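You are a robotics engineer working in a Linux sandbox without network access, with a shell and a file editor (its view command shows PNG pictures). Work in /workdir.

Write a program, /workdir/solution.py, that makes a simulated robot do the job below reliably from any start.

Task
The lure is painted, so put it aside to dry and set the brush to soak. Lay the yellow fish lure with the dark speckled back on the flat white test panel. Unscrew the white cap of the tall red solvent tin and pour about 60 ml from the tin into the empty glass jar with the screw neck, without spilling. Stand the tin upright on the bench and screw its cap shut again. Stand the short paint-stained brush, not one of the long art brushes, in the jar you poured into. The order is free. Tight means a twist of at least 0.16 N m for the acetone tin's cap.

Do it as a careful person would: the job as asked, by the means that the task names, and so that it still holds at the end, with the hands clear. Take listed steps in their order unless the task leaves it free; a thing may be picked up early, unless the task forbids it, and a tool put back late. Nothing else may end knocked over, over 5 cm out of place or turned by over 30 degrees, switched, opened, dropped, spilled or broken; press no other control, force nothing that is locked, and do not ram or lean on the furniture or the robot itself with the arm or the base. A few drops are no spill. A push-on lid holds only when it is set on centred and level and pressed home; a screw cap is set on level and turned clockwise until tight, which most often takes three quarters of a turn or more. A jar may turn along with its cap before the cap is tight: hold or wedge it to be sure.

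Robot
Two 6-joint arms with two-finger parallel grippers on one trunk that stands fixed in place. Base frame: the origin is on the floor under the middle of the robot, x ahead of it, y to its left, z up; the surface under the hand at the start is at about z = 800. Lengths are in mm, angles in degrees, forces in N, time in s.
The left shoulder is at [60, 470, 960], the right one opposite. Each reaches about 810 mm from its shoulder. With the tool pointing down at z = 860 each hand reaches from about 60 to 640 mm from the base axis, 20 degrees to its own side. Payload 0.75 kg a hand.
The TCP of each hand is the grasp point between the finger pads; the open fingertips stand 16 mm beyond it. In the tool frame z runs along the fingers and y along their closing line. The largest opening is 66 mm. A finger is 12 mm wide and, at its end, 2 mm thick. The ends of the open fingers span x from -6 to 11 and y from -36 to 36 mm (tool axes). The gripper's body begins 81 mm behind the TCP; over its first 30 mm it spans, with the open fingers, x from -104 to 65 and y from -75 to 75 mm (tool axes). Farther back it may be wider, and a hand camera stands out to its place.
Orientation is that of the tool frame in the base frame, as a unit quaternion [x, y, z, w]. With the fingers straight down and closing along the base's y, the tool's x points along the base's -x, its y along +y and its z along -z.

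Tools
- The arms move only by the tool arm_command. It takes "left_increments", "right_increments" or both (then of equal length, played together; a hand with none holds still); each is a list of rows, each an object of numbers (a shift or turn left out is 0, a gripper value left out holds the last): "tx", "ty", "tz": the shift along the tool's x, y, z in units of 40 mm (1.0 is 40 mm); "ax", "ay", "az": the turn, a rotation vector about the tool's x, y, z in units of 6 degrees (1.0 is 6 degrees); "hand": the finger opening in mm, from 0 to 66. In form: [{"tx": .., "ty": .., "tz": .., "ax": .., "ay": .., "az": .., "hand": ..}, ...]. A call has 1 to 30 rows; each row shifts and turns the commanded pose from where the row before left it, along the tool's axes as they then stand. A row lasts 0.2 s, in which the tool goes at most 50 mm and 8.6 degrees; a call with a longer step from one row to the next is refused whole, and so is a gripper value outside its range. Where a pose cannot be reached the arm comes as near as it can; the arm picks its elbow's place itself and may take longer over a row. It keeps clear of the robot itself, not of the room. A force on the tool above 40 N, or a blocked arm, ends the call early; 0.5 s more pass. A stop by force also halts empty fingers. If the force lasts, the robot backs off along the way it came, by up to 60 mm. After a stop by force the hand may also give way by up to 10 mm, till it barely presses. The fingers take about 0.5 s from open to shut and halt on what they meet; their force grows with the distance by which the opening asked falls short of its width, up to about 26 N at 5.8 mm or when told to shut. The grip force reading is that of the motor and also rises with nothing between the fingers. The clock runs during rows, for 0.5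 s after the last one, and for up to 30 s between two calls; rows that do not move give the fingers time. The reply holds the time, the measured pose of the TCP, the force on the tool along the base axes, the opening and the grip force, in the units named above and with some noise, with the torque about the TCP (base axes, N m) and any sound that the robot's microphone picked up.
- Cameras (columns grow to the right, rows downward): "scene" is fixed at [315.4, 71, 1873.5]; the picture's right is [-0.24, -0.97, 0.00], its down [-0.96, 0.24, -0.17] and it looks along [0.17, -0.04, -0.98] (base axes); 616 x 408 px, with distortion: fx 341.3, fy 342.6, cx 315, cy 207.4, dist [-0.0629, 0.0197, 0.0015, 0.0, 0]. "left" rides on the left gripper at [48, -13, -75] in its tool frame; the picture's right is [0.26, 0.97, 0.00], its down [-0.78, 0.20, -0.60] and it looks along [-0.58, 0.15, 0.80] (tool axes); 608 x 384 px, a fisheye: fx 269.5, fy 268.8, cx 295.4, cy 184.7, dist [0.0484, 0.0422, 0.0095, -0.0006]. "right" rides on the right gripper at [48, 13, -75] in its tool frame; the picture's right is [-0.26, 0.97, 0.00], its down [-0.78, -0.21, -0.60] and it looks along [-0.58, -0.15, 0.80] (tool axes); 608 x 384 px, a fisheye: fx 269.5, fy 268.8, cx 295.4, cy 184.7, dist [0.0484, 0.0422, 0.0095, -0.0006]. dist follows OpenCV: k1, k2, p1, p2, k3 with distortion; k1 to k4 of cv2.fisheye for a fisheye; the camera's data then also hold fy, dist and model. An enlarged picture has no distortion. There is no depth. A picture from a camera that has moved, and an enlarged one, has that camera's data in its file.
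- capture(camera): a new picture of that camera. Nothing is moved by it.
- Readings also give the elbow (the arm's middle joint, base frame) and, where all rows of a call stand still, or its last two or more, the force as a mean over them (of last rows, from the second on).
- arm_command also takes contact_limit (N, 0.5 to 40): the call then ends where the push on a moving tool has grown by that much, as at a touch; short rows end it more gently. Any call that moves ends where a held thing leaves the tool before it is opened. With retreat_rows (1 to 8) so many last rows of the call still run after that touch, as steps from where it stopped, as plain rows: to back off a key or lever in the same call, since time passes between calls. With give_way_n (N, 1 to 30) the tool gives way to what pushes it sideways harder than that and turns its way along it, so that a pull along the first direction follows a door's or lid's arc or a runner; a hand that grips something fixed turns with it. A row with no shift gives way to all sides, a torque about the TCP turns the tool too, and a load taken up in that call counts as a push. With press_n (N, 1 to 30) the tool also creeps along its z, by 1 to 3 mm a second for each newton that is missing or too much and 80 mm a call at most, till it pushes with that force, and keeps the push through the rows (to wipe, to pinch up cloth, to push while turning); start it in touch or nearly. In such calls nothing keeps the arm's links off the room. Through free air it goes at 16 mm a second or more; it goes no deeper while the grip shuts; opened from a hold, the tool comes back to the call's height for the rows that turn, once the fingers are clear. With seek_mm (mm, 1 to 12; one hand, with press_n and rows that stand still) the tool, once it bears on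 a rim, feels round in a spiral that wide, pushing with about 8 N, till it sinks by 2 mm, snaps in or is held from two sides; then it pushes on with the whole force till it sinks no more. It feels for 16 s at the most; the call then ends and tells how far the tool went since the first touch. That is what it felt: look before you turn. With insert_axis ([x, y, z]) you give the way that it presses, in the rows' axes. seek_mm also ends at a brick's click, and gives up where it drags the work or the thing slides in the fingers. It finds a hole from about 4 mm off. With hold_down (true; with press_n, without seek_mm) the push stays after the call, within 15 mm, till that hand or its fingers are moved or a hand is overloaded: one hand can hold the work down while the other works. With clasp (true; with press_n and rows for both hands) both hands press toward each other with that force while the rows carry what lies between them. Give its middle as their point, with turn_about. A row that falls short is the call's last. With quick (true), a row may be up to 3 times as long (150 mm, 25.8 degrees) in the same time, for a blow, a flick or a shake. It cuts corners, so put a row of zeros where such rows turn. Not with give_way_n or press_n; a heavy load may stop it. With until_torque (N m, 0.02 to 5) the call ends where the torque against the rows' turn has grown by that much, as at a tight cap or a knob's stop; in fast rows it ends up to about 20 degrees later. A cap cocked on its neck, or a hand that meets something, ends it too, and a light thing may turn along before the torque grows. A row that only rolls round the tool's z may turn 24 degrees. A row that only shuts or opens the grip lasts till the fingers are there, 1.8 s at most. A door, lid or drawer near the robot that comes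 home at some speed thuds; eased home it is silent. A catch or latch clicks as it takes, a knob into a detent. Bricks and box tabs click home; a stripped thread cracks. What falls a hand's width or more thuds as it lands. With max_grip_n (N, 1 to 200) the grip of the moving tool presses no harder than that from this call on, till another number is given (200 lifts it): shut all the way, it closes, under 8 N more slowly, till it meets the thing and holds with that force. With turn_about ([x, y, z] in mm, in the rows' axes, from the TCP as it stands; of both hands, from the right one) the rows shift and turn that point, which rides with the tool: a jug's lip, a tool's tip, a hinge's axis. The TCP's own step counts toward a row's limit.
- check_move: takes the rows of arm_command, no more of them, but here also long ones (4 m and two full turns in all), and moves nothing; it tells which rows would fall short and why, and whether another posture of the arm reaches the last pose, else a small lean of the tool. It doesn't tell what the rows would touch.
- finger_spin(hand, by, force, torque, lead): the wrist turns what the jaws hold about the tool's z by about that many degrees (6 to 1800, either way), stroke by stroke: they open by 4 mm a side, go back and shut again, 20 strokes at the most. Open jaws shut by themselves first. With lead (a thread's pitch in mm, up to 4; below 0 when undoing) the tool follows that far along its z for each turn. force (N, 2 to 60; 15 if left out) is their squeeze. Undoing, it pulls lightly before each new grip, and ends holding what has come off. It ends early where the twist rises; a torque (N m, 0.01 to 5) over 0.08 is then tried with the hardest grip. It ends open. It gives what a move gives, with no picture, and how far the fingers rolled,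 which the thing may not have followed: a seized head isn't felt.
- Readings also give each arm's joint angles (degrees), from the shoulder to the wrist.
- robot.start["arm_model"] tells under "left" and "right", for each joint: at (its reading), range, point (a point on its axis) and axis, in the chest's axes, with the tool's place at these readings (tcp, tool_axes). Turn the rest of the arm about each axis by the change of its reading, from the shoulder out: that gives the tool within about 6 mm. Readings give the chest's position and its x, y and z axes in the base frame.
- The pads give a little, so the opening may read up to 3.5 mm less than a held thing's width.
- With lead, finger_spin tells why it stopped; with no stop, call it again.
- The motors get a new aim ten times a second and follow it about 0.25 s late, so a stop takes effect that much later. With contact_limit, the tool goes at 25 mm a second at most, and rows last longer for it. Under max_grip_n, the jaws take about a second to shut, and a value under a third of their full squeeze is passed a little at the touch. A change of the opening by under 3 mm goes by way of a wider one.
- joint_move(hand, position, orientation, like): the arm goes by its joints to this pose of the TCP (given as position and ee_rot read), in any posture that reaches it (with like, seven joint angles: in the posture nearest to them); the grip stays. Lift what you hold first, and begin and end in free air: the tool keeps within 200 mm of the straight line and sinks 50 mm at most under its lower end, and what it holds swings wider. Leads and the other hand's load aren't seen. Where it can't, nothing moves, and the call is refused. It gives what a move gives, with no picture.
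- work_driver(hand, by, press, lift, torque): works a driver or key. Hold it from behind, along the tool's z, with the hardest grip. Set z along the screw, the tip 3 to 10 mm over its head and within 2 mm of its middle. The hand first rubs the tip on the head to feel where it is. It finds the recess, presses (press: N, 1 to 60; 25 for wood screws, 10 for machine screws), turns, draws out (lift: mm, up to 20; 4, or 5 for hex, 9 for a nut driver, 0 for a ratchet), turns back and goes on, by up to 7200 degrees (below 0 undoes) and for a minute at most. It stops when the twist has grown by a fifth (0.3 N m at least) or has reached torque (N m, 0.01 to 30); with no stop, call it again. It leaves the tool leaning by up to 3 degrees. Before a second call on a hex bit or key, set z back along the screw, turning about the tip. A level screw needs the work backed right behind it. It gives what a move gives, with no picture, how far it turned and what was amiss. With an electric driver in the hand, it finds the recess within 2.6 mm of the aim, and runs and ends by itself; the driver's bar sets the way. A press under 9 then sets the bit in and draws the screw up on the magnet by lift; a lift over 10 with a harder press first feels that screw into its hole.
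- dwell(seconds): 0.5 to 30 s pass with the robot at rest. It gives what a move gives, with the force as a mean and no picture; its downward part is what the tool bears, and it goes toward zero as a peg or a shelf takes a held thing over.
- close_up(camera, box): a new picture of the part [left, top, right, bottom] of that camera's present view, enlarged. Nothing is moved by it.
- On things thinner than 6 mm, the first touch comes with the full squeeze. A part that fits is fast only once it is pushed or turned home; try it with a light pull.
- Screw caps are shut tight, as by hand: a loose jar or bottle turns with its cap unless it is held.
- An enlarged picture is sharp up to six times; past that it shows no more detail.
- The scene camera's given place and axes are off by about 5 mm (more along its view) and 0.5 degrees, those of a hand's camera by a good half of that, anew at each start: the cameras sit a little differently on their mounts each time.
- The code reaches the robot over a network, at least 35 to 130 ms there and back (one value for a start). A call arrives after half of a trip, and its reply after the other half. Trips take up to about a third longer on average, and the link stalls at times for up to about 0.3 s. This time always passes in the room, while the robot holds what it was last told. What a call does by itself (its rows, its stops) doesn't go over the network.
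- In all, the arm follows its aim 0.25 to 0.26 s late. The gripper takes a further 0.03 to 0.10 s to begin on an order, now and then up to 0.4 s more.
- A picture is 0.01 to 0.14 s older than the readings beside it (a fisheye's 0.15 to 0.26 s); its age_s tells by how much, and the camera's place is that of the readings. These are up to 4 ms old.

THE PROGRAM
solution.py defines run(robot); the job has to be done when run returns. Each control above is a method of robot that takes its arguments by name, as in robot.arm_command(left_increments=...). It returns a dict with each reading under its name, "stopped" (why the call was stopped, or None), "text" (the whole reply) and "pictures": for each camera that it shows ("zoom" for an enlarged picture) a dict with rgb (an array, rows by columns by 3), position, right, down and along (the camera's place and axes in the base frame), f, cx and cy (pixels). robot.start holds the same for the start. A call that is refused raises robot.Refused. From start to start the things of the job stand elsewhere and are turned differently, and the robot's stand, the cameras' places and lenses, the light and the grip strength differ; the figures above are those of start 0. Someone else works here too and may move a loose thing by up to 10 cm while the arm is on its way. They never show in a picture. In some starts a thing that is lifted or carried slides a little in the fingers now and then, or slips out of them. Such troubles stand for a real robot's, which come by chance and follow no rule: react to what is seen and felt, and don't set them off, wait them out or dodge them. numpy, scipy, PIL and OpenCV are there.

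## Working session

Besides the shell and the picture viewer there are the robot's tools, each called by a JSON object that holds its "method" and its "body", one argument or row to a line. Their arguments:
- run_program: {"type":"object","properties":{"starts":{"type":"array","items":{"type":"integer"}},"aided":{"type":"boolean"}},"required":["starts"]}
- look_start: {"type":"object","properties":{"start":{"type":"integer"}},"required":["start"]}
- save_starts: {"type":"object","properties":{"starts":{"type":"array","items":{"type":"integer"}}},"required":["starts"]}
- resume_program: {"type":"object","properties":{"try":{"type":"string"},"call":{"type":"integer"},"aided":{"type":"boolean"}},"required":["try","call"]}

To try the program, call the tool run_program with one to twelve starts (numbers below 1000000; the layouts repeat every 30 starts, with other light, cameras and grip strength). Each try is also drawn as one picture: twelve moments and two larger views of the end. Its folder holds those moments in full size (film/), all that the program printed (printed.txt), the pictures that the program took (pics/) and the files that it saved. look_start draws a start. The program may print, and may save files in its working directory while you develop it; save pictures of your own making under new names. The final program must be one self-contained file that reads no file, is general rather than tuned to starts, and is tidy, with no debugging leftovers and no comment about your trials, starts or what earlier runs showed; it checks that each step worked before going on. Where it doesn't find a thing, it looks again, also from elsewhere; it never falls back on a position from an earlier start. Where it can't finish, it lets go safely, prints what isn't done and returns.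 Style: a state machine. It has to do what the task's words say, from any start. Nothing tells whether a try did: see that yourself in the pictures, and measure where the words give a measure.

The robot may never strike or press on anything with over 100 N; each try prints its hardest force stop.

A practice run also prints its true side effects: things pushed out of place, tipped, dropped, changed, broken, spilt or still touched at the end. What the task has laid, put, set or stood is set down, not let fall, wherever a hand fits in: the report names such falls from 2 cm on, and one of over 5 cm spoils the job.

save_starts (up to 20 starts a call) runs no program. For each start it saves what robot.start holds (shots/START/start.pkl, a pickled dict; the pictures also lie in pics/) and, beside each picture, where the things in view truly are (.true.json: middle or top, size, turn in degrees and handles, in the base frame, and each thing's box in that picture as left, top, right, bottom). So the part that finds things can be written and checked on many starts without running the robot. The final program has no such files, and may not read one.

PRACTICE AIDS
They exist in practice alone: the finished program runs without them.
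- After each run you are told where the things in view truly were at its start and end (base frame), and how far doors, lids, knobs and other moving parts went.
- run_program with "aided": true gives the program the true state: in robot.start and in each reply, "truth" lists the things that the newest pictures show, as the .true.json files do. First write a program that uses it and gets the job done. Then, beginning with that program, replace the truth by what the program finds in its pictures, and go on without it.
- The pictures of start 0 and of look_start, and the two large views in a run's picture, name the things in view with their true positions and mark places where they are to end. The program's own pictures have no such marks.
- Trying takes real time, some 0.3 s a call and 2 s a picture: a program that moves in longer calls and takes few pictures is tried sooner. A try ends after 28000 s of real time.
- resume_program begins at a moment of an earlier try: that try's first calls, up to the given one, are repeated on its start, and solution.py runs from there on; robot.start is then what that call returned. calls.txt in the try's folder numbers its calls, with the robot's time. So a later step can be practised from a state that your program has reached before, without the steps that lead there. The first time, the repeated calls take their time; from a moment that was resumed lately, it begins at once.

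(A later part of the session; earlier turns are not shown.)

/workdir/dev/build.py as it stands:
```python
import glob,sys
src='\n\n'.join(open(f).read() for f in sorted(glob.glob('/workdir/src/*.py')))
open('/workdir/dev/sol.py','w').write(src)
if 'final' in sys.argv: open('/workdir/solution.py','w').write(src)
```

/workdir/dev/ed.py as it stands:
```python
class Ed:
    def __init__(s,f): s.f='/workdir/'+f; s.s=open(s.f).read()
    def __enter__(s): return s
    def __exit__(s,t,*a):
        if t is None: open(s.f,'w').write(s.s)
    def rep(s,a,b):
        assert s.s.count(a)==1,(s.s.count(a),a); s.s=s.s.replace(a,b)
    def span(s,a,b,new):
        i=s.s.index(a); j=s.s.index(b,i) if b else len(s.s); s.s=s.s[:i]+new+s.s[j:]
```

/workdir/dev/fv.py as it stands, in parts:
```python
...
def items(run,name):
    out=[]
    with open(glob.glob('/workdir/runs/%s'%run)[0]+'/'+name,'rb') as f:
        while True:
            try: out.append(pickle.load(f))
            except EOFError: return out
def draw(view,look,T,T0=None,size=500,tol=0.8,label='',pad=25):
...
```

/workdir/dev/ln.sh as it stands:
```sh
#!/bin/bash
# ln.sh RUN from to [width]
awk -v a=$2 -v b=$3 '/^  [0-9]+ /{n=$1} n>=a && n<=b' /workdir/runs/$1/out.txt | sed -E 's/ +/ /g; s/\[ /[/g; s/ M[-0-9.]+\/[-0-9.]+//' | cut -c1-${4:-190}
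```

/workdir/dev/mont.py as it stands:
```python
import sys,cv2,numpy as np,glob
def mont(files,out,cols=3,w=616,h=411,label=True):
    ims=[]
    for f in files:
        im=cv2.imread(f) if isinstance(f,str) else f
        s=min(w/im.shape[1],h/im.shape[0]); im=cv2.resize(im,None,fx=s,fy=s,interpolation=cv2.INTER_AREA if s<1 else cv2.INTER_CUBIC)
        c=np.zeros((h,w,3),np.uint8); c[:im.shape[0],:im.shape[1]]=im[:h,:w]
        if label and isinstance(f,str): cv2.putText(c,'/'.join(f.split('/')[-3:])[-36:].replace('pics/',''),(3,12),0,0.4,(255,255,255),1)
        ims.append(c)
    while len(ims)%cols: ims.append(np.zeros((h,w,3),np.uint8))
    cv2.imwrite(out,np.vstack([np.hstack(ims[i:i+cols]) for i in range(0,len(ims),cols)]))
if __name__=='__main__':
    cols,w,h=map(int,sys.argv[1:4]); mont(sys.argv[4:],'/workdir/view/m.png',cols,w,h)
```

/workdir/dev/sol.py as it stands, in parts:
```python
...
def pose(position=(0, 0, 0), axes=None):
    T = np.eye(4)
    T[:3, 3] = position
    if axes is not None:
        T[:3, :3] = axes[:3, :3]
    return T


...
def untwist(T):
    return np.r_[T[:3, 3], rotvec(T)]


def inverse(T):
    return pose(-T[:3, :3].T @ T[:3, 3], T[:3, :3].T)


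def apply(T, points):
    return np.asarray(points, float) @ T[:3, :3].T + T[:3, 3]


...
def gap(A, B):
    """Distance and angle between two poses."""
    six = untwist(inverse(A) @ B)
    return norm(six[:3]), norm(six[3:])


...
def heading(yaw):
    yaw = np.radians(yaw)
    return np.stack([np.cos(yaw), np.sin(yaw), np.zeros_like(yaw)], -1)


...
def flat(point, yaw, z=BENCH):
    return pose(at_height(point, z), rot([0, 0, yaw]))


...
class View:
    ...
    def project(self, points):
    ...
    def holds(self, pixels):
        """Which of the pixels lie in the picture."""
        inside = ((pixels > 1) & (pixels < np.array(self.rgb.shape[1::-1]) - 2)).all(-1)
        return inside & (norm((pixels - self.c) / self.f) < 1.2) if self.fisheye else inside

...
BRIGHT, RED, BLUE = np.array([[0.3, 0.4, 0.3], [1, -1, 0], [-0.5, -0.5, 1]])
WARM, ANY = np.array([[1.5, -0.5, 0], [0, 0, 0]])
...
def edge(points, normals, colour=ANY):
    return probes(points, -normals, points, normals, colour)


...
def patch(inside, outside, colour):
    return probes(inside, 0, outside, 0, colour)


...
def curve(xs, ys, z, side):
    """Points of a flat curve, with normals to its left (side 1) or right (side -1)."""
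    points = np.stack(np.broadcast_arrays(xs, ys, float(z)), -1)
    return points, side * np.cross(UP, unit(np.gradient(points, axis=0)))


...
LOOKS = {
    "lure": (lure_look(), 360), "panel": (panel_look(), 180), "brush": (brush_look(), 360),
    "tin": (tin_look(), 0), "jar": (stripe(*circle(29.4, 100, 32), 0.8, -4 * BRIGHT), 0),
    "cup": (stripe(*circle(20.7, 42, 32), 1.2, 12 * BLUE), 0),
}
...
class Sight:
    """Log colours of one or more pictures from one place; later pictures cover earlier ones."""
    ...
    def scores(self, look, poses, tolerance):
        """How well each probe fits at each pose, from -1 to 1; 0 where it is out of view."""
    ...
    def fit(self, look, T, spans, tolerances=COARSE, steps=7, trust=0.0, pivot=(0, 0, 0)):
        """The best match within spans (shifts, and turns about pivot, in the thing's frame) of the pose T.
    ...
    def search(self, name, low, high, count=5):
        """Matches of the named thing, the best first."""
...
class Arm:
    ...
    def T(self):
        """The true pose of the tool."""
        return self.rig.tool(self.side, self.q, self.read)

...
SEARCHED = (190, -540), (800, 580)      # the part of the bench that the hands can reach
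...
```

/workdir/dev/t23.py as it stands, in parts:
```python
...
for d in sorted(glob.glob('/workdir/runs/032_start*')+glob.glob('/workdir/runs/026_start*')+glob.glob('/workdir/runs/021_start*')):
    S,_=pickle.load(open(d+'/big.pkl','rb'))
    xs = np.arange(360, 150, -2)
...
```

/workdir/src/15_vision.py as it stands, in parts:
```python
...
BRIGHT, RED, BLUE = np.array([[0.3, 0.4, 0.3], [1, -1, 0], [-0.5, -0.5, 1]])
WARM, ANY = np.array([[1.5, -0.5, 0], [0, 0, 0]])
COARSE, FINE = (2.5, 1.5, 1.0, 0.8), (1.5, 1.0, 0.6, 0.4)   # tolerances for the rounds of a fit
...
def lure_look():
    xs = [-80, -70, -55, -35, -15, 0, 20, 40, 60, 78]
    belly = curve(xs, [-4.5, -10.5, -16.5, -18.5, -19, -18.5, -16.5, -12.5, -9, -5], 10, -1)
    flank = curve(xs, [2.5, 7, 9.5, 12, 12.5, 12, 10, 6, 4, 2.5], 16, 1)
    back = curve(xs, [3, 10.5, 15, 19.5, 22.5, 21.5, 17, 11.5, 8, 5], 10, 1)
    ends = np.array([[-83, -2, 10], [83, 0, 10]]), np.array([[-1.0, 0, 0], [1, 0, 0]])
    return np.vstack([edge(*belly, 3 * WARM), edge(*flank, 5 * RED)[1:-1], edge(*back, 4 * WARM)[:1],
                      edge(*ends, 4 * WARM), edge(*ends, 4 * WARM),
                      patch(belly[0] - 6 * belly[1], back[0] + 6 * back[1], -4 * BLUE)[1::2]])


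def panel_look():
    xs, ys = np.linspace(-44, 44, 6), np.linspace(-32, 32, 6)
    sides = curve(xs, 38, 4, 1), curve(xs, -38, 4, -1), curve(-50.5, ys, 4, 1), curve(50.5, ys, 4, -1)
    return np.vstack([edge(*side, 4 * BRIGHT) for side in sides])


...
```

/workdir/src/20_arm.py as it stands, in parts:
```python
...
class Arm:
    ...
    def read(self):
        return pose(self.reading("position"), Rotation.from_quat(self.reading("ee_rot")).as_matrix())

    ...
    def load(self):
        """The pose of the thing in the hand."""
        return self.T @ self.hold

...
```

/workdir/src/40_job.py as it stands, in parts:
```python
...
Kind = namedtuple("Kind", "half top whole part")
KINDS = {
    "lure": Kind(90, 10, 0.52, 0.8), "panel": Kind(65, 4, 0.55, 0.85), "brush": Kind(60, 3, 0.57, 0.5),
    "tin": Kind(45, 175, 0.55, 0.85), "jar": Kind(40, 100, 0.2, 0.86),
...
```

```bash
cd /workdir && grep -B16 -A1 "TROUBLE uncap" runs/033_start64/out.txt | cut -c1-220 | tr -s ' '; for s in 60 61 70; do echo == $s; grep -B14 "TROUBLE pick_brush" runs/033_start$s/out.txt | cut -c1-200 | tr -s ' '; done
```

```text
 70 117 ground_tin/carry r p[342.6 105.3 903.4] e2.5 q[ 64 41 97 -4 -39 -1] w47.5 F18/6 M0.00/-0.05 tin[339,99,886,-115,0]e[-1,0,-20] cap[339,99,966,-115,0] 
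 71 118 ground_tin/nudge r p[345. 109.7 903.8] e13.2 q[ 65 42 95 -4 -41 -1] w47.5 F20/12 M-0.02/0.02 tin[341,103,886,-115,1]e[-1,0,-20] cap[341,104,966,-115,1] 
 72 119 touch/move r p[345. 110.2 903.8] e16.2 q[ 65 42 95 -4 -41 -1] w47.5 F19/13 M0.02/-0.12 tin[341,104,886,-115,1]e[-1,0,-20] cap[341,105,966,-115,1] 
 73 120 touch/move r p[345.4 111.3 903.8] e19.4 q[ 65 42 95 -4 -41 -1] w47.5 F20/14 M0.01/0.02 tin[341,104,887,-115,2]e[-1,-1,-19] cap[342,106,966,-115,2] 
STATE uncap call 73 t 119.9 cpu 17
 74 121 grip_cap/release/grip l p[ 228.4 559.6 1111. ] e1.9 q[-28 -30 108 0 102 -46] w50.0 F5/2 M-0.05/0.03 tin[341,105,887,-115,2]e[-1,0,-19] cap[342,107,966,-115,2] 
 75 127 go/travel l p[ 341.4 100.3 1042.6] e1.5 q[ 53 22 64 0 94 -166] w50.0 F22/-7 M0.02/0.04 tin[341,105,887,-115,1]e[-2,-1,-20] cap[342,107,966,-115,1] 
 76 look uncap/grip_cap/cap_top left marks 42
 fit uncap/grip_cap/cap_top 0.45 0.97 [342.6 104.9 995.2] d [ 0. 3.8 -2.1 0. 0. 0. ]
 77 129 grip_cap/move l p[ 342.7 106.5 1001.7] e1.7 q[ 52 21 73 0 86 -166] w50.0 F23/4 M0.03/0.01 
 78 look uncap/grip_cap/cap_top left marks 41
 fit uncap/grip_cap/cap_top 0.38 0.94 [344.2 106.7 995.3] d [0.6 2.4 0.2 0. 0. 0. ]
 79 131 settle/nudge l p[344.1 107.6 997. ] e2.9 q[ 52 21 74 0 85 -167] w50.0 F8/7 M0.04/0.00 tin[341,106,887,-115,1]e[-2,0,-19] 
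 80 132 settle/nudge l p[344.8 107. 995.5] e1.1 q[ 52 21 74 0 84 -166] w50.0 F7/6 M-0.06/0.03 
 81 133 grip_cap/clasp/grip l p[344.6 107.1 992.2] e2.4 q[ 52 21 74 0 84 -166] w0.0 F11/-2 M0.00/0.00 
 82 135 grip_cap/clasp/grip l p[344.7 107.2 992.2] e2.4 q[ 52 21 74 0 84 -166] w50.0 F6/3 M-0.01/-0.01 
TROUBLE uncap the left hand has not got the cap
STATE take_tin call 82 t 135.0 cpu 17
== 60
 222 356 pick_brush/grip r p[ 230.2 -558.4 1108.1] e2.5 q[-27 -30 108 -2 102 2] w21.8 F5/1 M0.00/0.04 
 223 361 go/travel r p[ 308.9 -266.6 884.1] e0.4 q[ 25 -8 149 80 24 -109] w21.8 F6/5 M0.02/0.32 
 224 look pick_brush right marks 22
 fit pick_brush/confirm/shows 0.47 0.93 [ 333. -220.5 800. ] d [ 2.4 1.3 0. 0. 0. -0.1]
 225 364 sink/move r p[ 307.5 -264.7 827.4] e1.8 q[ 26 6 151 116 26 -148] w21.8 F6/5 M-0.01/-0.09 brush[352,-176,803,60,9] 
 226 365 sink/nudge r p[ 308.7 -264.9 819. ] e1.4 q[ 26 8 151 121 28 -152] w21.8 F13/11 M0.03/-0.13 
 227 366 touch/move r p[ 309.2 -264.6 818.9] e1.6 q[ 26 9 151 122 28 -153] w21.8 F14/13 M0.00/-0.12 
 228 366 touch/move r p[ 309.6 -264.4 819.1] e2.5 q[ 26 9 151 122 28 -153] w21.7 F20/18 M-0.02/-0.14 
 229 367 touch/move r p[ 309.8 -264.2 819.1] e3.4 q[ 26 9 151 122 28 -154] w21.6 F24/21 M0.02/-0.06 
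 230 368 touch/move r p[ 309.8 -264.2 819. ] e4.2 q[ 26 9 151 122 28 -154] w21.6 F23/20 M0.02/-0.06 
 231 369 touch/move r p[ 310.3 -264.2 818.7] e4.9 q[ 26 9 151 123 28 -154] w22.2 F32/27 M0.00/0.10 
 232 370 pick_brush/ease r p[ 310.8 -264.1 819.1] e0.2 q[ 26 9 151 124 28 -155] w21.8 F4/-3 M-0.02/-0.09 
 233 371 pick_brush/clasp/grip r p[ 311.2 -264. 819.3] e0.5 q[ 26 9 151 124 28 -155] w0.0 F4/-2 M0.00/0.07 
 234 372 pick_brush/clasp/grip r p[ 311.4 -264.5 818.7] e0.6 q[ 26 9 151 123 28 -154] w21.8 F8/-7 M0.03/0.02 
TROUBLE pick_brush the right hand has not got the brush
== 61
 227 355 pick_brush/grip r p[ 226.4 -558.1 1111.4] e4.3 q[-29 -32 109 3 102 0] w21.8 F7/-7 M-0.07/0.05 
 228 358 go/travel r p[ 377.9 -342. 883.2] e0.9 q[16 27 93 12 92 13] w21.8 F14/1 M-0.07/0.12 
 229 look pick_brush right marks 44
 fit pick_brush/confirm/shows 0.88 0.96 [ 328.1 -345.8 800. ] d [-0.4 2. 0. 0. 0. -0.3]
 230 360 sink/move r p[ 378.4 -345. 827.3] e1.6 q[16 33 95 12 85 12] w21.8 F7/6 M-0.05/0.11 brush[357,-388,803,177,9] 
 231 361 sink/nudge r p[ 377.9 -346. 814.6] e3.4 q[15 35 95 12 84 12] w21.8 F13/6 M-0.03/0.10 
 232 362 touch/move r p[ 378. -346. 814.5] e2.8 q[15 35 95 12 84 11] w21.7 F11/6 M0.00/0.09 
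 233 363 touch/move r p[ 378. -345.9 814.4] e2.3 q[15 35 95 12 83 11] w21.6 F10/9 M-0.06/0.14 
 234 363 touch/move r p[ 378. -345.9 814.4] e2.1 q[15 35 95 12 83 11] w21.4 F9/9 M-0.03/0.10 
 235 364 touch/move r p[ 378.1 -345.9 814.4] e2.1 q[15 35 95 12 83 11] w21.6 F13/9 M-0.03/0.04 
 236 365 touch/move r p[ 378.1 -345.9 814.3] e2.6 q[15 35 95 12 83 11] w21.6 F12/12 M0.02/0.18 
 237 366 pick_brush/ease r p[ 378.7 -345.6 815.1] e1.3 q[15 35 95 12 84 11] w21.8 F7/-5 M-0.01/0.01 
 238 367 pick_brush/clasp/grip r p[ 379. -345.5 815.4] e1.8 q[15 35 95 12 84 11] w0.0 F4/-4 M-0.02/0.04 
 239 368 pick_brush/clasp/grip r p[ 379.2 -345.4 815.6] e2.1 q[15 35 95 12 84 11] w22.0 F5/-5 M0.01/-0.03 
TROUBLE pick_brush the right hand has not got the brush
== 70
 233 365 go/travel r p[302.3 -59. 887.3] e1.6 q[ 61 35 73 -3 82 144] w22.6 F21/-0 M0.01/-0.01 
 234 look pick_brush right marks 10
 fit pick_brush/confirm/shows 0.91 0.97 [ 306.1 -102.2 800. ] d [ 0. -0.4 0. 0. 0. 0. ]
 235 367 sink/move r p[302.9 -60. 830.8] e1.2 q[ 61 39 77 -4 73 145] w22.6 F8/6 M0.01/-0.02 brush[352,-148,803,-85,16] 
 236 368 sink/nudge r p[302.4 -60.8 817.6] e3.2 q[ 61 40 77 -4 72 145] w22.6 F5/5 M-0.03/-0.01 
 237 369 touch/move r p[303.2 -60.4 817. ] e2.7 q[ 61 40 77 -4 72 145] w22.6 F7/6 M0.07/-0.01 
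 238 370 touch/move r p[303.4 -60. 816.7] e2.1 q[ 61 40 77 -4 72 145] w22.6 F8/7 M0.05/-0.04 
 239 371 touch/move r p[303.6 -60.1 816.7] e1.3 q[ 61 40 78 -4 72 145] w22.4 F14/10 M-0.01/-0.06 
 240 372 touch/move r p[303.6 -60.1 816.6] e0.6 q[ 61 40 78 -4 72 145] w22.1 F14/10 M0.03/-0.04 
 241 372 touch/move r p[303.7 -60.1 816.6] e0.8 q[ 61 40 78 -4 71 145] w22.1 F14/11 M0.03/-0.03 
 242 373 touch/move r p[303.7 -60.1 816.6] e1.5 q[ 61 40 78 -4 71 145] w22.1 F14/12 M0.03/-0.05 
 243 374 pick_brush/ease r p[303.8 -59.4 816.8] e0.7 q[ 61 40 78 -3 71 145] w22.6 F21/-4 M0.05/-0.04 
 244 375 pick_brush/clasp/grip r p[304.4 -59.4 817.2] e1.3 q[ 61 40 78 -4 71 145] w0.0 F10/-6 M0.03/-0.03 
 245 376 pick_brush/clasp/grip r p[304.1 -60. 817.8] e1.5 q[ 61 40 78 -4 71 145] w22.9 F6/-6 M0.02/0.01 
TROUBLE pick_brush the right hand has not got the brush
```

```bash
cd /workdir && dev/ln.sh 033_start64 62 72 | cut -c1-220 | tr -s ' '; grep -n "search\|STATE" runs/033_start71/out.txt | head -24 | cut -c1-150; python3 - <<'E'
import sys; sys.path.insert(0,'dev')
from fv import *
V=items('033_start71','views.pkl')
print([(v['n'],v['camera']) for v in V if 36<v['n']<84])
E
python3 dev/fv.py 033_start71 v38 v51 v65 v70 v77 v78
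```

```text
 62 105 take_tin/go/travel/jump r p[467.8 -225. 1013.6] e106.6 q[33 -2 127 13 -12 22] w65.9 F7/7 
 63 108 go/travel r p[342.8 -101.4 886.2] e2.3 q[62 27 136 19 -67 -8] w65.9 F7/4 
 64 look take_tin/tin_ahead right marks 0
 fit take_tin/tin_ahead 0.83 1.00 [411.4 -53.8 800. ] d [-1.7 -7.8 0. 0. 0. 0. ]
 65 109 take_tin/move r p[372.7 -87. 883.9] e1.0 q[58 29 130 16 -62 -8] w65.9 F14/6 
 66 look take_tin/tin_ahead right marks 0
 fit take_tin/tin_ahead 0.88 1.00 [410.8 -52.8 800. ] d [0.2 1.1 0. 0. 0. 0. ]
 67 111 settle/nudge r p[375.5 -83.2 883.5] e1.6 q[58 30 129 15 -61 -8] w65.9 F14/8 
 68 112 take_tin/move r p[415.8 -49.4 883.2] e1.2 q[56 34 118 13 -54 -9] w65.9 F15/6 
 69 114 take_tin/clasp/grip r p[416.2 -48.3 883.2] e1.5 q[56 34 118 13 -55 -9] w47.5 F14/8 tin[411,-51,886,-138,0] cap[411,-51,966,-138,0] 
 70 117 ground_tin/carry r p[342.6 105.3 903.4] e2.5 q[64 41 97 -4 -39 -1] w47.5 F18/6 tin[339,99,886,-115,0]e[-1,0,-20] cap[339,99,966,-115,0] 
 71 118 ground_tin/nudge r p[345. 109.7 903.8] e13.2 q[65 42 95 -4 -41 -1] w47.5 F20/12 tin[341,103,886,-115,1]e[-1,0,-20] cap[341,104,966,-115,1] 
 72 119 touch/move r p[345. 110.2 903.8] e16.2 q[65 42 95 -4 -41 -1] w47.5 F19/13 tin[341,104,886,-115,1]e[-1,0,-20] cap[341,105,966,-115,1] 
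2:STATE calibrate call 0 t 0.0 cpu 0
9:    search lure ['0.68', '0.29', '0.24', '0.24'] [383.1 305.2] -177 err [7.1 3.2]
10:    search panel ['1.00', '1.00', '1.00', '1.00'] [541.9 332. ] 83 err [6.9 5. ]
11:    search brush ['0.89', '0.44', '0.41', '0.33'] [ 386.2 -237.6] -87 err [8.2 4.4]
12:    search tin ['0.95', '0.95', '0.95', '0.95'] [500.4  93.1] 0 err [6.4 4.1]
13:    search jar ['0.83', '0.00', '0.00', '0.00'] [ 489.2 -175.8] 0 err [7.2 4.2]
14:    search cup ['1.00', '0.85', '0.82', '0.82'] [596.7 -33.3] 0 err 
37:    search lure ['0.46', '0.38', '0.29', '0.28'] [363.1 300.1] -176 err [-12.9  -1.9]
38:    search panel ['1.00', '1.00', '1.00', '1.00'] [534.9 327.7] 83 err [-0.1  0.7]
39:    search brush ['0.88', '0.43', '0.43', '0.32'] [ 380.1 -242.3] -87 err [ 2.1 -0.3]
40:    search tin ['0.95', '0.95', '0.95', '0.95'] [494.6  89.9] 0 err [0.6 0.9]
41:    search jar ['0.83', '0.00', '0.00', '0.00'] [ 483.4 -179.7] 0 err [1.4 0.3]
42:    search cup ['1.00', '0.84', '0.81', '0.81'] [590.5 -36.8] 0 err 
43:STATE find_lure call 37 t 69.1 cpu 14
44:    search lure ['0.44'] [366.5 300.5] -175 err [-9.5 -1.5]
45:    search lure ['0.44', '0.00', '0.00', '0.00'] [373.5 300.6] -176 err [-2.5 -1.4]
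46:    search lure ['0.46', '0.30', '0.29', '0.27'] [361.8 300. ] -176 err [-14.2  -2. ]
49:    search lure ['0.54', '0.36', '0.33', '0.24'] [548.5  55.3] -40 err [ 172.5 -246.7]
51:STATE pick_lure call 51 t 77.1 cpu 16
53:STATE find_lure call 51 t 77.1 cpu 16
55:    search lure ['0.05', '0.03', '0.02', '0.00'] [571.4  80.6] 168 err [ 195.4 -221.4]
56:    search lure ['0.04', '0.03', '0.00', '0.00'] [532.6 -30.6] 164 err [ 156.6 -332.6]
57:    search lure ['0.50', '0.31', '0.29', '0.17'] [366.6 300.4] -175 err [-9.4 -1.6]
60:    search lure ['0.53', '0.29', '0.28', '0.21'] [549.4  55.7] -40 err [ 173.4 -246.3]
[(38, 'scene'), (39, 'scene'), (40, 'scene'), (41, 'scene'), (42, 'scene'), (43, 'scene'), (44, 'scene'), (45, 'scene'), (46, 'scene'), (47, 'scene'), (48, 'scene'), (50, 'left'), (51, 'scene'), (53, 'scene'), (54, 'scene'), (55, 'scene'), (56, 'scene'), (57, 'scene'), (58, 'scene'), (59, 'scene'), (60, 'scene'), (61, 'scene'), (62, 'scene'), (63, 'scene'), (65, 'left'), (66, 'scene'), (68, 'scene'), (69, 'scene'), (70, 'scene'), (71, 'scene'), (72, 'scene'), (73, 'scene'), (74, 'scene'), (75, 'scene'), (76, 'scene'), (77, 'scene'), (78, 'scene'), (79, 'scene'), (82, 'left')]
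```

View /workdir/view/m.png

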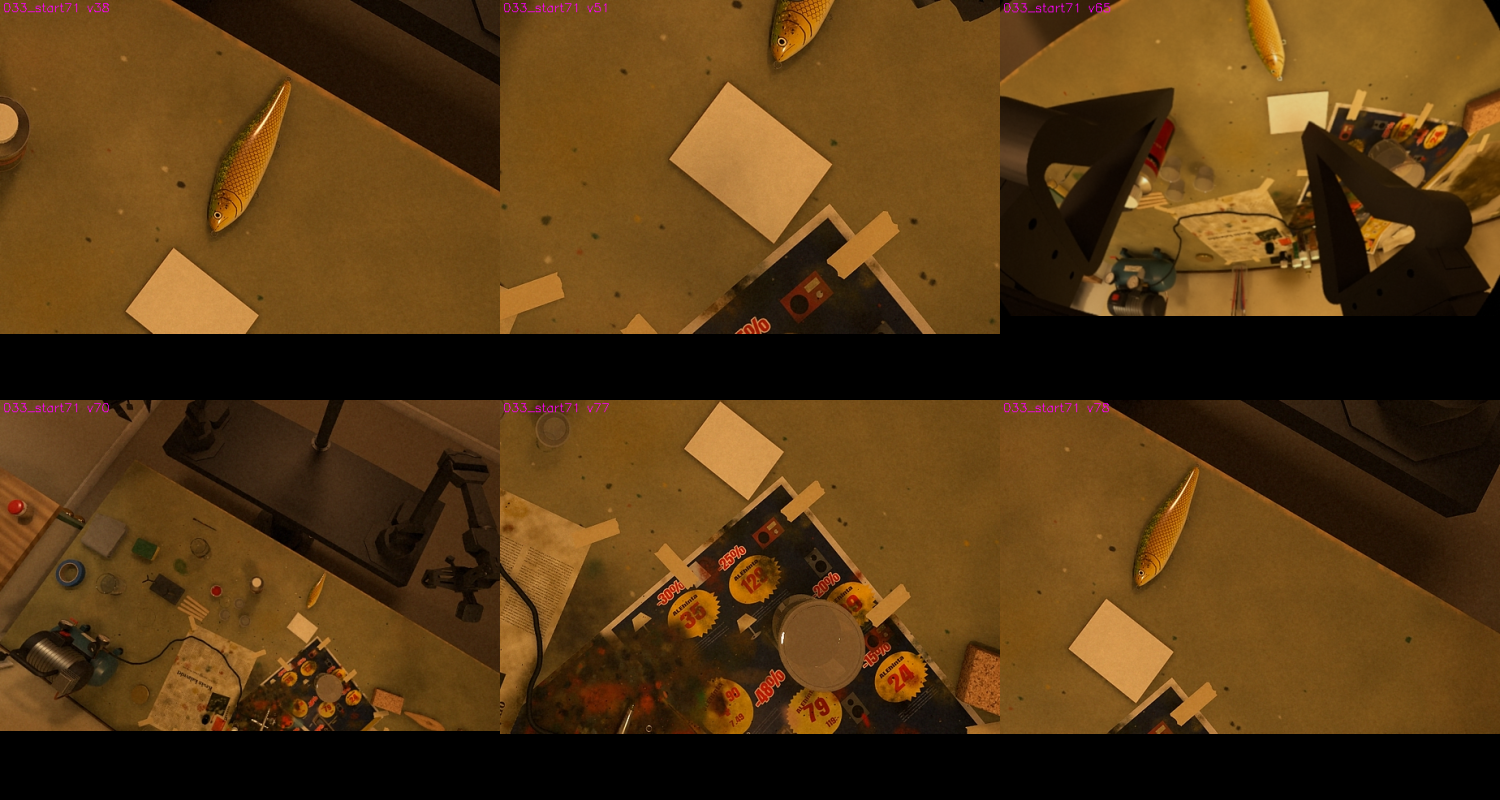

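```bash
cd /workdir && ls shots | wc -l; cat > dev/t24.py <<'E'
import sys,glob,pickle; sys.path.insert(0,'/workdir/dev')
from fv import *
D=[]
for d in sorted(sum((glob.glob('/workdir/runs/%s_start*'%p) for p in ('021','026','032','033')),[])):
    run=d.split('/')[-1]
    for v in items(run,'views.pkl'):
        if 'lure' in v['who'] and ('locate' in v['who'] and 'survey' not in v['who'] or v['camera']!='scene'): D.append((run,v['n'],v['who'],v['camera'],v['view'],v['truth']))
pickle.dump(D,open('runs/lures.pkl','wb')); print(len(D))
E
python3 dev/t24.py; cat > dev/t25.py <<'E'
import sys,glob,pickle; sys.path.insert(0,'/workdir/dev')
from fv import *
np.set_printoptions(precision=1,suppress=True,linewidth=220)
D=[d for d in pickle.load(open('runs/lures.pkl','rb')) if d[3]=='scene']
R=[];SC=[]
look=LOOKS['lure'][0]
for run,n,who,cam,view,tr in D:
    t=np.array(tr['lure']); T=flat(t,t[3]); S=Sight(view)
    if not view.holds(view.project(apply(T,[[-88,0,10],[88,0,10]]))).all(): continue
    m=S.search('lure',t[:2]-25,t[:2]+25)[0]
    R.append((m.whole,run,n,untwist(inverse(T)@m.T)[[0,1,5]],view,m.T,T,t[2]))
    SC.append(S.scores(look,m.T[None],2.5)[0])
R.sort(key=lambda r:r[0])
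for r in R[:12]: print('%.2f'%r[0],*r[1:4],r[-1])
print(len(R),np.percentile([r[0] for r in R],[10,50,90]).round(2).tolist(),np.mean([r[3] for r in R],0),np.std([r[3] for r in R],0))
print(np.mean(SC,0)); print(np.percentile(SC,10,axis=0))
mont([draw(r[4],look,r[5],r[6],tol=2.5,label='%s %d'%r[1:3]) for r in R[:12]],'/workdir/view/m.png',4,400,400)
E
python3 dev/t25.py
```

```text
40
211
0.41 033_start71 38 [10.4  0.7  1.6] 810.0
0.44 033_start71 39 [2.7 1.4 1.5] 810.0
0.55 033_start71 54 [2.5 1.  1.6] 810.0
0.55 033_start71 69 [2.5 1.  1.4] 810.0
0.58 021_start11 57 [ 0.9  2.3 -0.5] 814.0
0.60 026_start13 57 [-4.9  0.4  0.3] 814.0
0.62 021_start6 57 [ 2.4 -6.8  1.2] 814.0
0.64 033_start62 59 [ 1.4  3.7 -1.5] 814.0
0.69 033_start69 42 [3.8 7.6 0.3] 810.0
0.70 032_start50 57 [ 3.4  6.2 -1.5] 814.0
0.70 033_start71 97 [ 3.3  2.  -1. ] 814.0
0.71 033_start69 61 [-5.9 -2.6  0.1] 814.0
99 [0.7, 0.81, 0.88] [-0.1  0.9 -0.4] [4.2 3.9 1. ]
[1.  1.  0.9 0.9 0.9 0.9 0.9 0.9 1.  0.9 0.5 0.7 0.9 0.8 0.8 0.9 0.8 0.8 1.  1.  0.7 1.  0.7 1.  1.  1.  1.  0.9]
[ 0.9  1.   0.7  0.7  0.8  0.7  0.8  0.9  0.9  0.8 -0.1  0.5  0.7  0.5  0.5  0.9  0.8  0.7  0.9  0.9 -0.1  0.9 -0.1  1.   1.   0.9  1.   0.9]
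```

View /workdir/view/m.png

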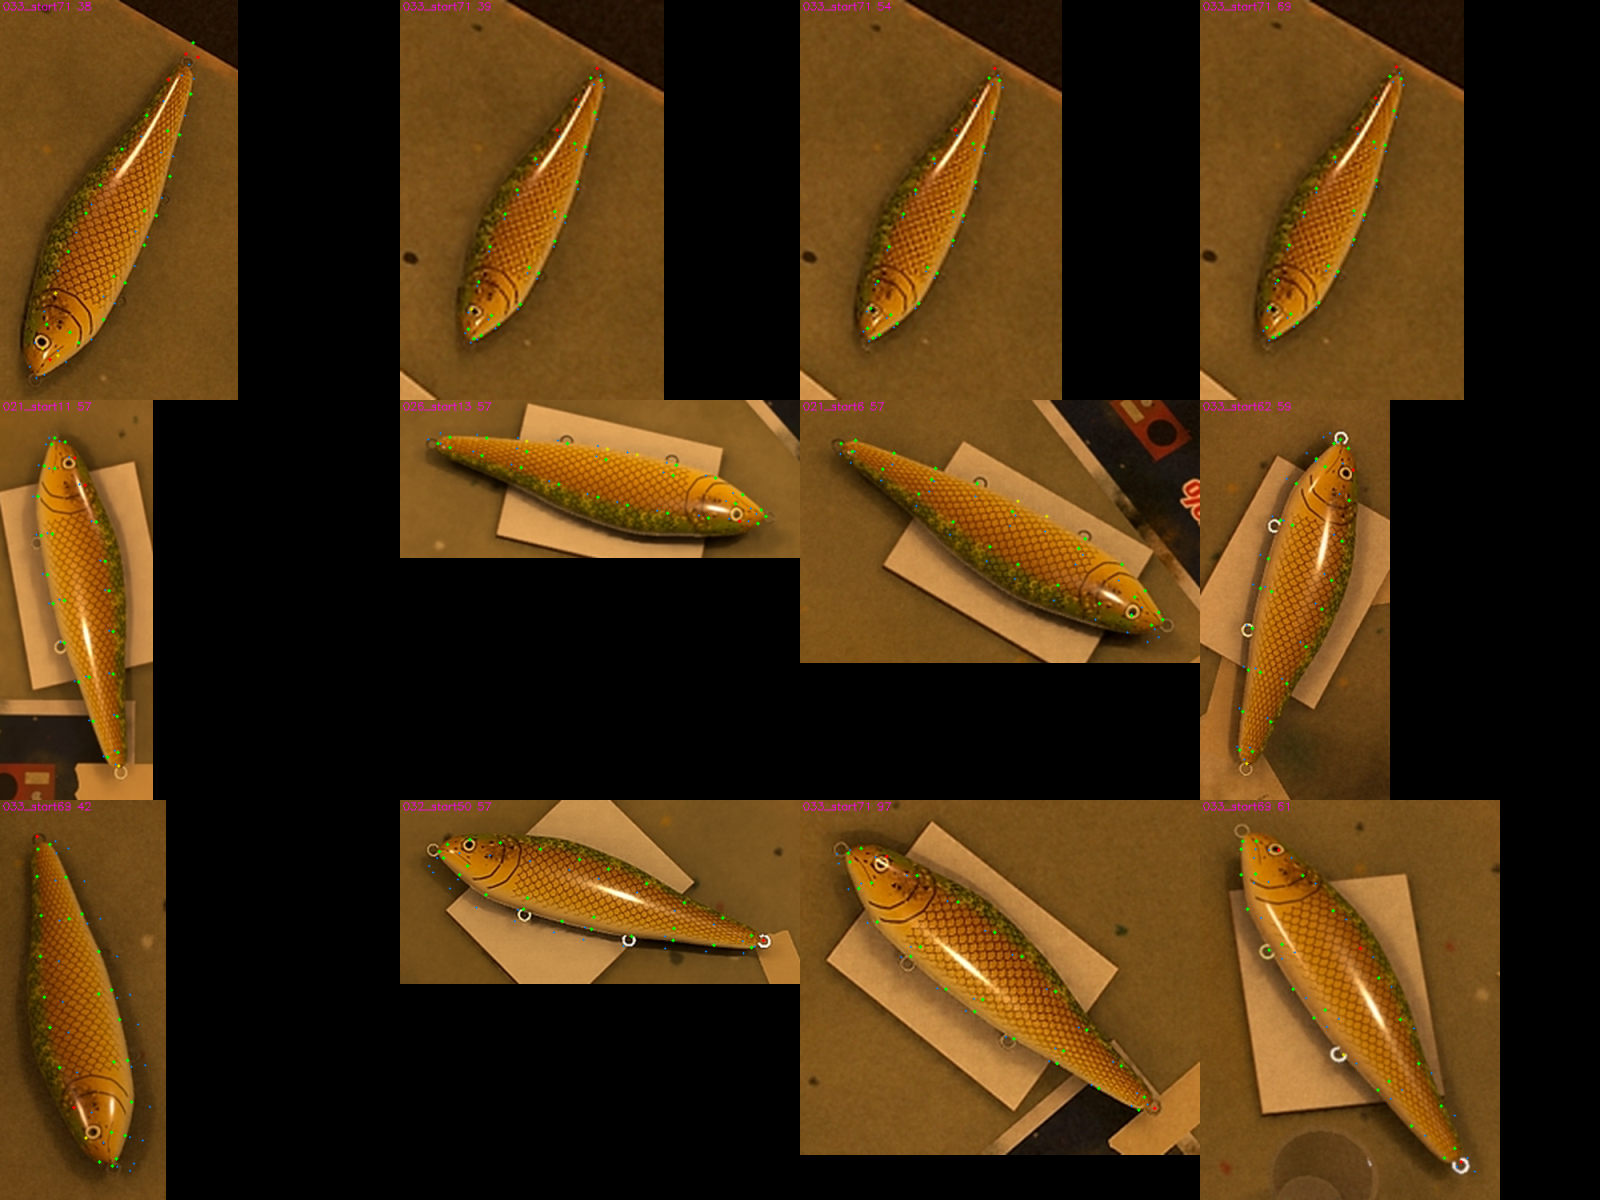

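```bash
cd /workdir && nproc && cat > dev/t26.py <<'E'
import sys,glob,pickle; sys.path.insert(0,'/workdir/dev')
import os; os.environ['OMP_NUM_THREADS']='1'; os.environ['OPENBLAS_NUM_THREADS']='1'
from fv import *
import sol
np.set_printoptions(precision=1,suppress=True,linewidth=220)
ALL=pickle.load(open('runs/lures.pkl','rb'))
def L2():
    xs = [-80, -70, -55, -35, -15, 0, 20, 40, 60, 78]
    belly = curve(xs, [-4.5, -10.5, -16.5, -18.5, -19, -18.5, -16.5, -12.5, -9, -5], 10, -1)
    flank = curve(xs, [2.5, 7, 9.5, 12, 12.5, 12, 10, 6, 4, 2.5], 16, 1)
    back = curve(xs, [3, 10.5, 15, 19.5, 22.5, 21.5, 17, 11.5, 8, 5], 10, 1)
    ends = np.array([[-83, -2, 10], [81, 0, 10]]), np.array([[-1.0, 0, 0], [1, 0, 0]])
    yellow, green = belly[0] - 5 * belly[1], back[0] - 4 * back[1]
    return np.vstack([edge(*belly, 3 * WARM), edge(*flank, 5 * RED)[2:-1], edge(*back, 4 * WARM)[:1],
                      edge(*ends, 4 * WARM)[[0,0,1]],
                      patch(yellow, green, 2 * WARM)[2:8],
                      patch(yellow, back[0] + 6 * back[1], -4 * BLUE)[1::2]])
def L3():
    xs = [-80, -70, -55, -35, -15, 0, 20, 40, 60, 78]
    belly = curve(xs, [-4.5, -10.5, -16.5, -18.5, -19, -18.5, -16.5, -12.5, -9, -5], 10, -1)
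    back = curve(xs, [3, 10.5, 15, 19.5, 22.5, 21.5, 17, 11.5, 8, 5], 10, 1)
    yellow, green = belly[0] - 5 * belly[1], back[0] - 4 * back[1]
    return np.vstack([L2(), patch(yellow, back[0] + 6 * back[1], 3 * BRIGHT)[0::2], patch(yellow-2*belly[1], belly[0] + 8 * belly[1], -4 * BLUE)[1::2]])
def ev(name):
    look={'old':lure_look,'L2':L2,'L3':L3}[name](); LOOKS['lure']=(look,360)
    R=[];SC=[];H=[];N=[]
    for run,n,who,cam,view,tr in ALL:
        t=np.array(tr['lure']); T=flat(t,t[3]); S=Sight(view)
        if cam=='scene':
            if not view.holds(view.project(apply(T,[[-88,0,10],[88,0,10]]))).all(): continue
            m=S.search('lure',t[:2]-25,t[:2]+25,2)[0]
            R.append((m.whole,run,n,untwist(inverse(T)@m.T)[[0,1,5]],t[2])); SC.append(S.scores(look,m.T[None],2.5)[0])
        else:
            if 'locate' not in who:
                m=S.fit(look,T,[12,12,0,0,0,6],steps=13); H.append((m.part,untwist(inverse(T)@m.T)[[0,1,5]],S.fit(look,T@pose([20,45,0]),[12,12,0,0,0,6],steps=13).part))
            else: N+=[(m.whole,run,n) for m in S.search('lure',*SEARCHED) if gap(m.T,T)[0]>60]
    for d in sorted(glob.glob('runs/033_start*'))[:8]:
        S,_=pickle.load(open(d+'/big.pkl','rb')); ms=S.search('lure',*SEARCHED); N+=[(m.whole,d[5:],0) for m in ms if gap(m.T,ms[0].T)[0]>60]
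    R.sort(key=lambda r:r[0]); N.sort(reverse=True)
    print(name,'pos',[('%.2f'%r[0],r[1][9:],int(r[4])) for r in R[:8]],'med %.2f'%np.median([r[0] for r in R]),'sd',np.std([r[3] for r in R],0),np.mean([r[3] for r in R],0),np.abs([r[3] for r in R]).max(0))
    print('  neg',[('%.2f'%r[0],r[1][9:],r[2]) for r in N[:6]])
    print('  hand part',np.sort([h[0] for h in H])[:8].round(2).tolist(),'sd',np.std([h[1] for h in H],0),np.mean([h[1] for h in H],0),'moved',np.sort([h[2] for h in H])[-8:].round(2).tolist())
    print('  p5',np.percentile(SC,5,axis=0))
from multiprocessing import Pool
Pool(3).map(ev,sys.argv[1:])
E
time python3 dev/t26.py old L2 L3
```

```text
2
old pos [('0.41', '71', 810), ('0.44', '71', 810), ('0.55', '71', 810), ('0.55', '71', 810), ('0.58', '11', 814), ('0.60', '13', 814), ('0.62', '6', 814), ('0.64', '62', 814)] med 0.81 sd [4.2 3.9 1. ] [-0.1  0.9 -0.4] [10.4 11.1  2.3]
  neg [('0.54', '71', 50), ('0.53', '71', 65), ('0.38', '62', 0), ('0.36', '62', 0), ('0.36', '71', 50), ('0.36', '64', 0)]
  hand part [0.48, 0.55, 0.57, 0.62, 0.65, 0.65, 0.75, 0.76] sd [5.  3.8 1.7] [-2.2  1.6 -0.6] moved [0.67, 0.69, 0.71, 0.75, 0.81, 0.83, 0.83, 0.88]
  p5 [ 0.9  1.   0.6  0.6  0.6  0.5  0.7  0.8  0.9  0.7 -0.2 -0.   0.6  0.4  0.4  0.8  0.3 -0.   0.9  0.9 -0.5  0.9 -0.5  1.   0.9  0.7  0.9  0.7]
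L3 pos [('0.47', '11', 814), ('0.49', '66', 814), ('0.49', '21', 814), ('0.50', '5', 814), ('0.52', '28', 814), ('0.54', '22', 814), ('0.54', '47', 814), ('0.55', '72', 814)] med 0.72 sd [4. 4. 1.] [ 0.1  1.  -0.3] [10.6 11.1  3. ]
  neg [('0.59', '71', 50), ('0.53', '71', 65), ('0.42', '64', 0), ('0.41', '61', 0), ('0.39', '68', 0), ('0.38', '60', 0)]
  hand part [0.71, 0.71, 0.71, 0.72, 0.72, 0.74, 0.75, 0.82] sd [5.1 4.1 1.7] [-0.4  1.5 -0.9] moved [0.73, 0.83, 0.83, 0.83, 0.85, 0.85, 0.89, 0.9]
  p5 [ 0.9  1.   0.4  0.6  0.6  0.4  0.8  0.7  0.9  0.8 -0.4  0.7  0.3  0.5  0.8  0.3 -0.2  0.9  0.9  0.9  0.4  0.7  0.6  0.8  0.8  0.6  0.5  1.   0.7  0.4  0.9  0.9 -0.1 -0.6 -0.5 -0.8 -0.2  0.9  0.9  0.9  0.9  0.9]
real	0m31.604s
user	0m57.386s
sys	0m3.689s
```

```bash
cd /workdir && python3 - <<'E'
import re
s=open('dev/t26.py').read()
s=s.replace("def ev(name):",'''def L4():
    xs = [-80, -70, -55, -35, -15, 0, 20, 40, 60, 78]
    belly = curve(xs, [-4.5, -10.5, -16.5, -18.5, -19, -18.5, -16.5, -12.5, -9, -5], 10, -1)
    flank = curve(xs, [2.5, 7, 9.5, 12, 12.5, 12, 10, 6, 4, 2.5], 16, 1)
    back = curve(xs, [3, 10.5, 15, 19.5, 22.5, 21.5, 17, 11.5, 8, 5], 10, 1)
    ends = np.array([[-83, -2, 10], [-83, -2, 10], [81, 0, 10]]), np.array([[-1.0, 0, 0], [-1, 0, 0], [1, 0, 0]])
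    yellow, green = belly[0] - 6 * belly[1], back[0] - 4 * back[1]
    return np.vstack([edge(*belly, 3 * WARM), edge(*flank, 5 * RED)[3:-2], edge(*back, 4 * WARM)[:1], edge(*ends, 4 * WARM),
                      patch(yellow, green, [0,4,0])[2:8],
                      patch(yellow, back[0] + 6 * back[1], -4 * BLUE)[1::2], patch(yellow, belly[0] + 8 * belly[1], -4 * BLUE)[0::2]])
def L5():
    l=L4(); l[-10:,4]=[0,4,-4]
    return l
def ev(name):''').replace("'L3':L3","'L3':L3,'L4':L4,'L5':L5").replace("axis=0))\nfrom","axis=0),flush=True)\nfrom")
open('dev/t26.py','w').write(s)
E
python3 dev/t26.py L2 L4 L5
```

```text
L2 pos [('0.67', '13', 814), ('0.71', '6', 814), ('0.72', '71', 810), ('0.72', '71', 810), ('0.72', '71', 810), ('0.74', '24', 814), ('0.75', '22', 814), ('0.76', '27', 814)] med 0.86 sd [4. 4. 1.] [ 0.1  1.  -0.3] [10.4 11.4  2.3]
  neg [('0.49', '71', 50), ('0.43', '71', 65), ('0.41', '71', 50), ('0.41', '71', 50), ('0.37', '71', 65), ('0.37', '71', 65)]
  hand part [0.56, 0.56, 0.64, 0.64, 0.65, 0.7, 0.79, 0.83] sd [4.8 4.2 1.5] [-0.8  2.  -0.8] moved [0.66, 0.82, 0.84, 0.84, 0.87, 0.88, 0.9, 0.9]
  p5 [ 0.9  1.   0.6  0.7  0.6  0.5  0.7  0.9  0.9  0.8 -0.3  0.7  0.5  0.5  0.8  0.4  0.4  0.9  0.9  0.9  0.4  0.7  0.6  0.8  0.8  0.6  0.5  1.   0.7  0.5  1.   0.8]
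L4 pos [('0.72', '13', 814), ('0.76', '6', 814), ('0.77', '7', 810), ('0.79', '71', 810), ('0.80', '71', 810), ('0.80', '27', 814), ('0.80', '71', 810), ('0.81', '26', 814)] med 0.89 sd [4.  4.  0.9] [ 0.1  0.9 -0.3] [10.  11.1  2.8]
  neg [('0.52', '71', 50), ('0.49', '71', 65), ('0.46', '68', 0), ('0.44', '64', 0), ('0.43', '60', 0), ('0.43', '61', 0)]
  hand part [0.7, 0.72, 0.83, 0.84, 0.85, 0.86, 0.87, 0.88] sd [4.6 4.1 1.4] [-0.7  1.6 -0.6] moved [0.79, 0.88, 0.88, 0.89, 0.9, 0.92, 0.92, 0.92]
  p5 [0.9 1.  0.5 0.7 0.6 0.4 0.8 0.8 0.9 0.8 0.7 0.4 0.5 0.7 0.4 0.9 1.  1.  0.5 0.9 0.8 0.9 0.9 0.8 0.9 1.  0.9 0.7 1.  0.9 1.  0.7 0.8 0.9 0.9]
L5 pos [('0.72', '13', 814), ('0.75', '6', 814), ('0.77', '7', 810), ('0.79', '71', 810), ('0.79', '71', 810), ('0.80', '27', 814), ('0.80', '71', 810), ('0.81', '26', 814)] med 0.90 sd [4. 4. 1.] [ 0.1  0.9 -0.3] [10.  11.1  2.8]
  neg [('0.51', '71', 50), ('0.49', '71', 65), ('0.40', '61', 0), ('0.37', '64', 0), ('0.33', '60', 0), ('0.32', '63', 0)]
  hand part [0.7, 0.72, 0.82, 0.83, 0.86, 0.86, 0.87, 0.88] sd [4.5 4.1 1.6] [-0.7  1.6 -0.6] moved [0.78, 0.88, 0.88, 0.89, 0.9, 0.91, 0.91, 0.92]
  p5 [0.9 1.  0.5 0.7 0.6 0.5 0.8 0.8 0.9 0.8 0.7 0.4 0.5 0.7 0.4 0.9 1.  1.  0.5 0.9 0.8 0.9 0.9 0.8 0.9 1.  0.8 0.8 0.9 0.9 1.  0.7 0.8 0.9 0.9]
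```

```bash
cd /workdir/dev && python3 - <<'E'
from ed import Ed
with Ed('src/15_vision.py') as e:
    e.span("    ends = np.array([[-83, -2, 10], [83, 0, 10]])","\n\ndef panel_look",'''    ends = edge(np.array([[-83, -2, 10], [81, 0, 10]]), np.array([[-1.0, 0, 0], [1, 0, 0]]), 4 * WARM)
    yellow, green = belly[0] - 6 * belly[1], back[0] - 4 * back[1]
    return np.vstack([edge(*belly, 3 * WARM), edge(*flank, 5 * RED)[3:-2], edge(*back, 4 * WARM)[:1], ends[[0, 0, 1]],
                      patch(yellow, green, [0, 4, 0])[2:8], patch(yellow, back[0] + 6 * back[1], 4 * YELLOW)[1::2],
                      patch(yellow, belly[0] + 8 * belly[1], 4 * YELLOW)[::2]])
''')
    e.rep("WARM, ANY = np.array([[1.5, -0.5, 0], [0, 0, 0]])","WARM, YELLOW, ANY = np.array([[1.5, -0.5, 0], [0, 1, -1], [0, 0, 0]])")
with Ed('src/40_job.py') as e:
    e.rep('Kind(90, 10, 0.52, 0.8)','Kind(90, 10, 0.6, 0.8)')
E
cd /workdir; python3 dev/build.py; cat > dev/t27.py <<'E'
import sys,glob,pickle; sys.path.insert(0,'/workdir/dev')
from fv import *
np.set_printoptions(precision=2,suppress=True,linewidth=220)
ALL=[a for a in pickle.load(open('runs/lures.pkl','rb')) if a[3]!='scene' and 'locate' not in a[2]]
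look=LOOKS['lure'][0]; rng=np.random.default_rng(0); P={0:[],1:[]}; N={0:[],1:[]}; low=[]; last=None
for run,n,who,cam,view,tr in ALL:
    k=int(run==last); last=run
    t=np.array(tr['lure']); T=flat(t,t[3]); S=Sight(view)
    m=S.fit(look,T,[12,12,0,0,0,6],steps=13); P[k].append(m[1:]); low.append((m.part,run,n,view,m.T,T))
    for _ in range(5):
        N[k].append(S.fit(look,T@pose(rng.uniform(40,100)*heading(rng.uniform(0,360))),[12,12,0,0,0,6],steps=13)[1:])
for k in (0,1):
    p,n=np.array(P[k]),np.array(N[k])
    for j,nm in enumerate(('whole','part')): print(k,nm,'pos',np.percentile(p[:,j],[0,3,10,25,50]),'neg',np.percentile(n[:,j],[50,75,90,97,100]))
    print(k,'mean','pos',np.percentile(p.mean(1),[0,3,10,25,50]),'neg',np.percentile(n.mean(1),[50,75,90,97,100]))
low.sort(key=lambda r:r[0])
mont([draw(r[3],look,r[4],r[5],tol=2.5,label='%s %d %.2f'%(r[1],r[2],r[0]),pad=90) for r in low[:8]],'/workdir/view/m.png',4,400,400)
E
python3 dev/t27.py
```

```text
0 whole pos [0.19 0.19 0.25 0.37 0.52] neg [0.   0.   0.   0.08 0.27]
0 part pos [0.92 0.94 0.95 0.96 0.98] neg [0.34 0.48 0.64 0.9  0.97]
0 mean pos [0.56 0.57 0.6  0.67 0.75] neg [0.17 0.24 0.32 0.48 0.62]
1 whole pos [0.   0.02 0.05 0.26 0.46] neg [0.   0.   0.   0.1  0.25]
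1 part pos [0.7  0.76 0.86 0.92 0.97] neg [0.47 0.65 0.83 0.92 0.96]
1 mean pos [0.35 0.4  0.45 0.6  0.72] neg [0.24 0.32 0.43 0.51 0.6 ]
```

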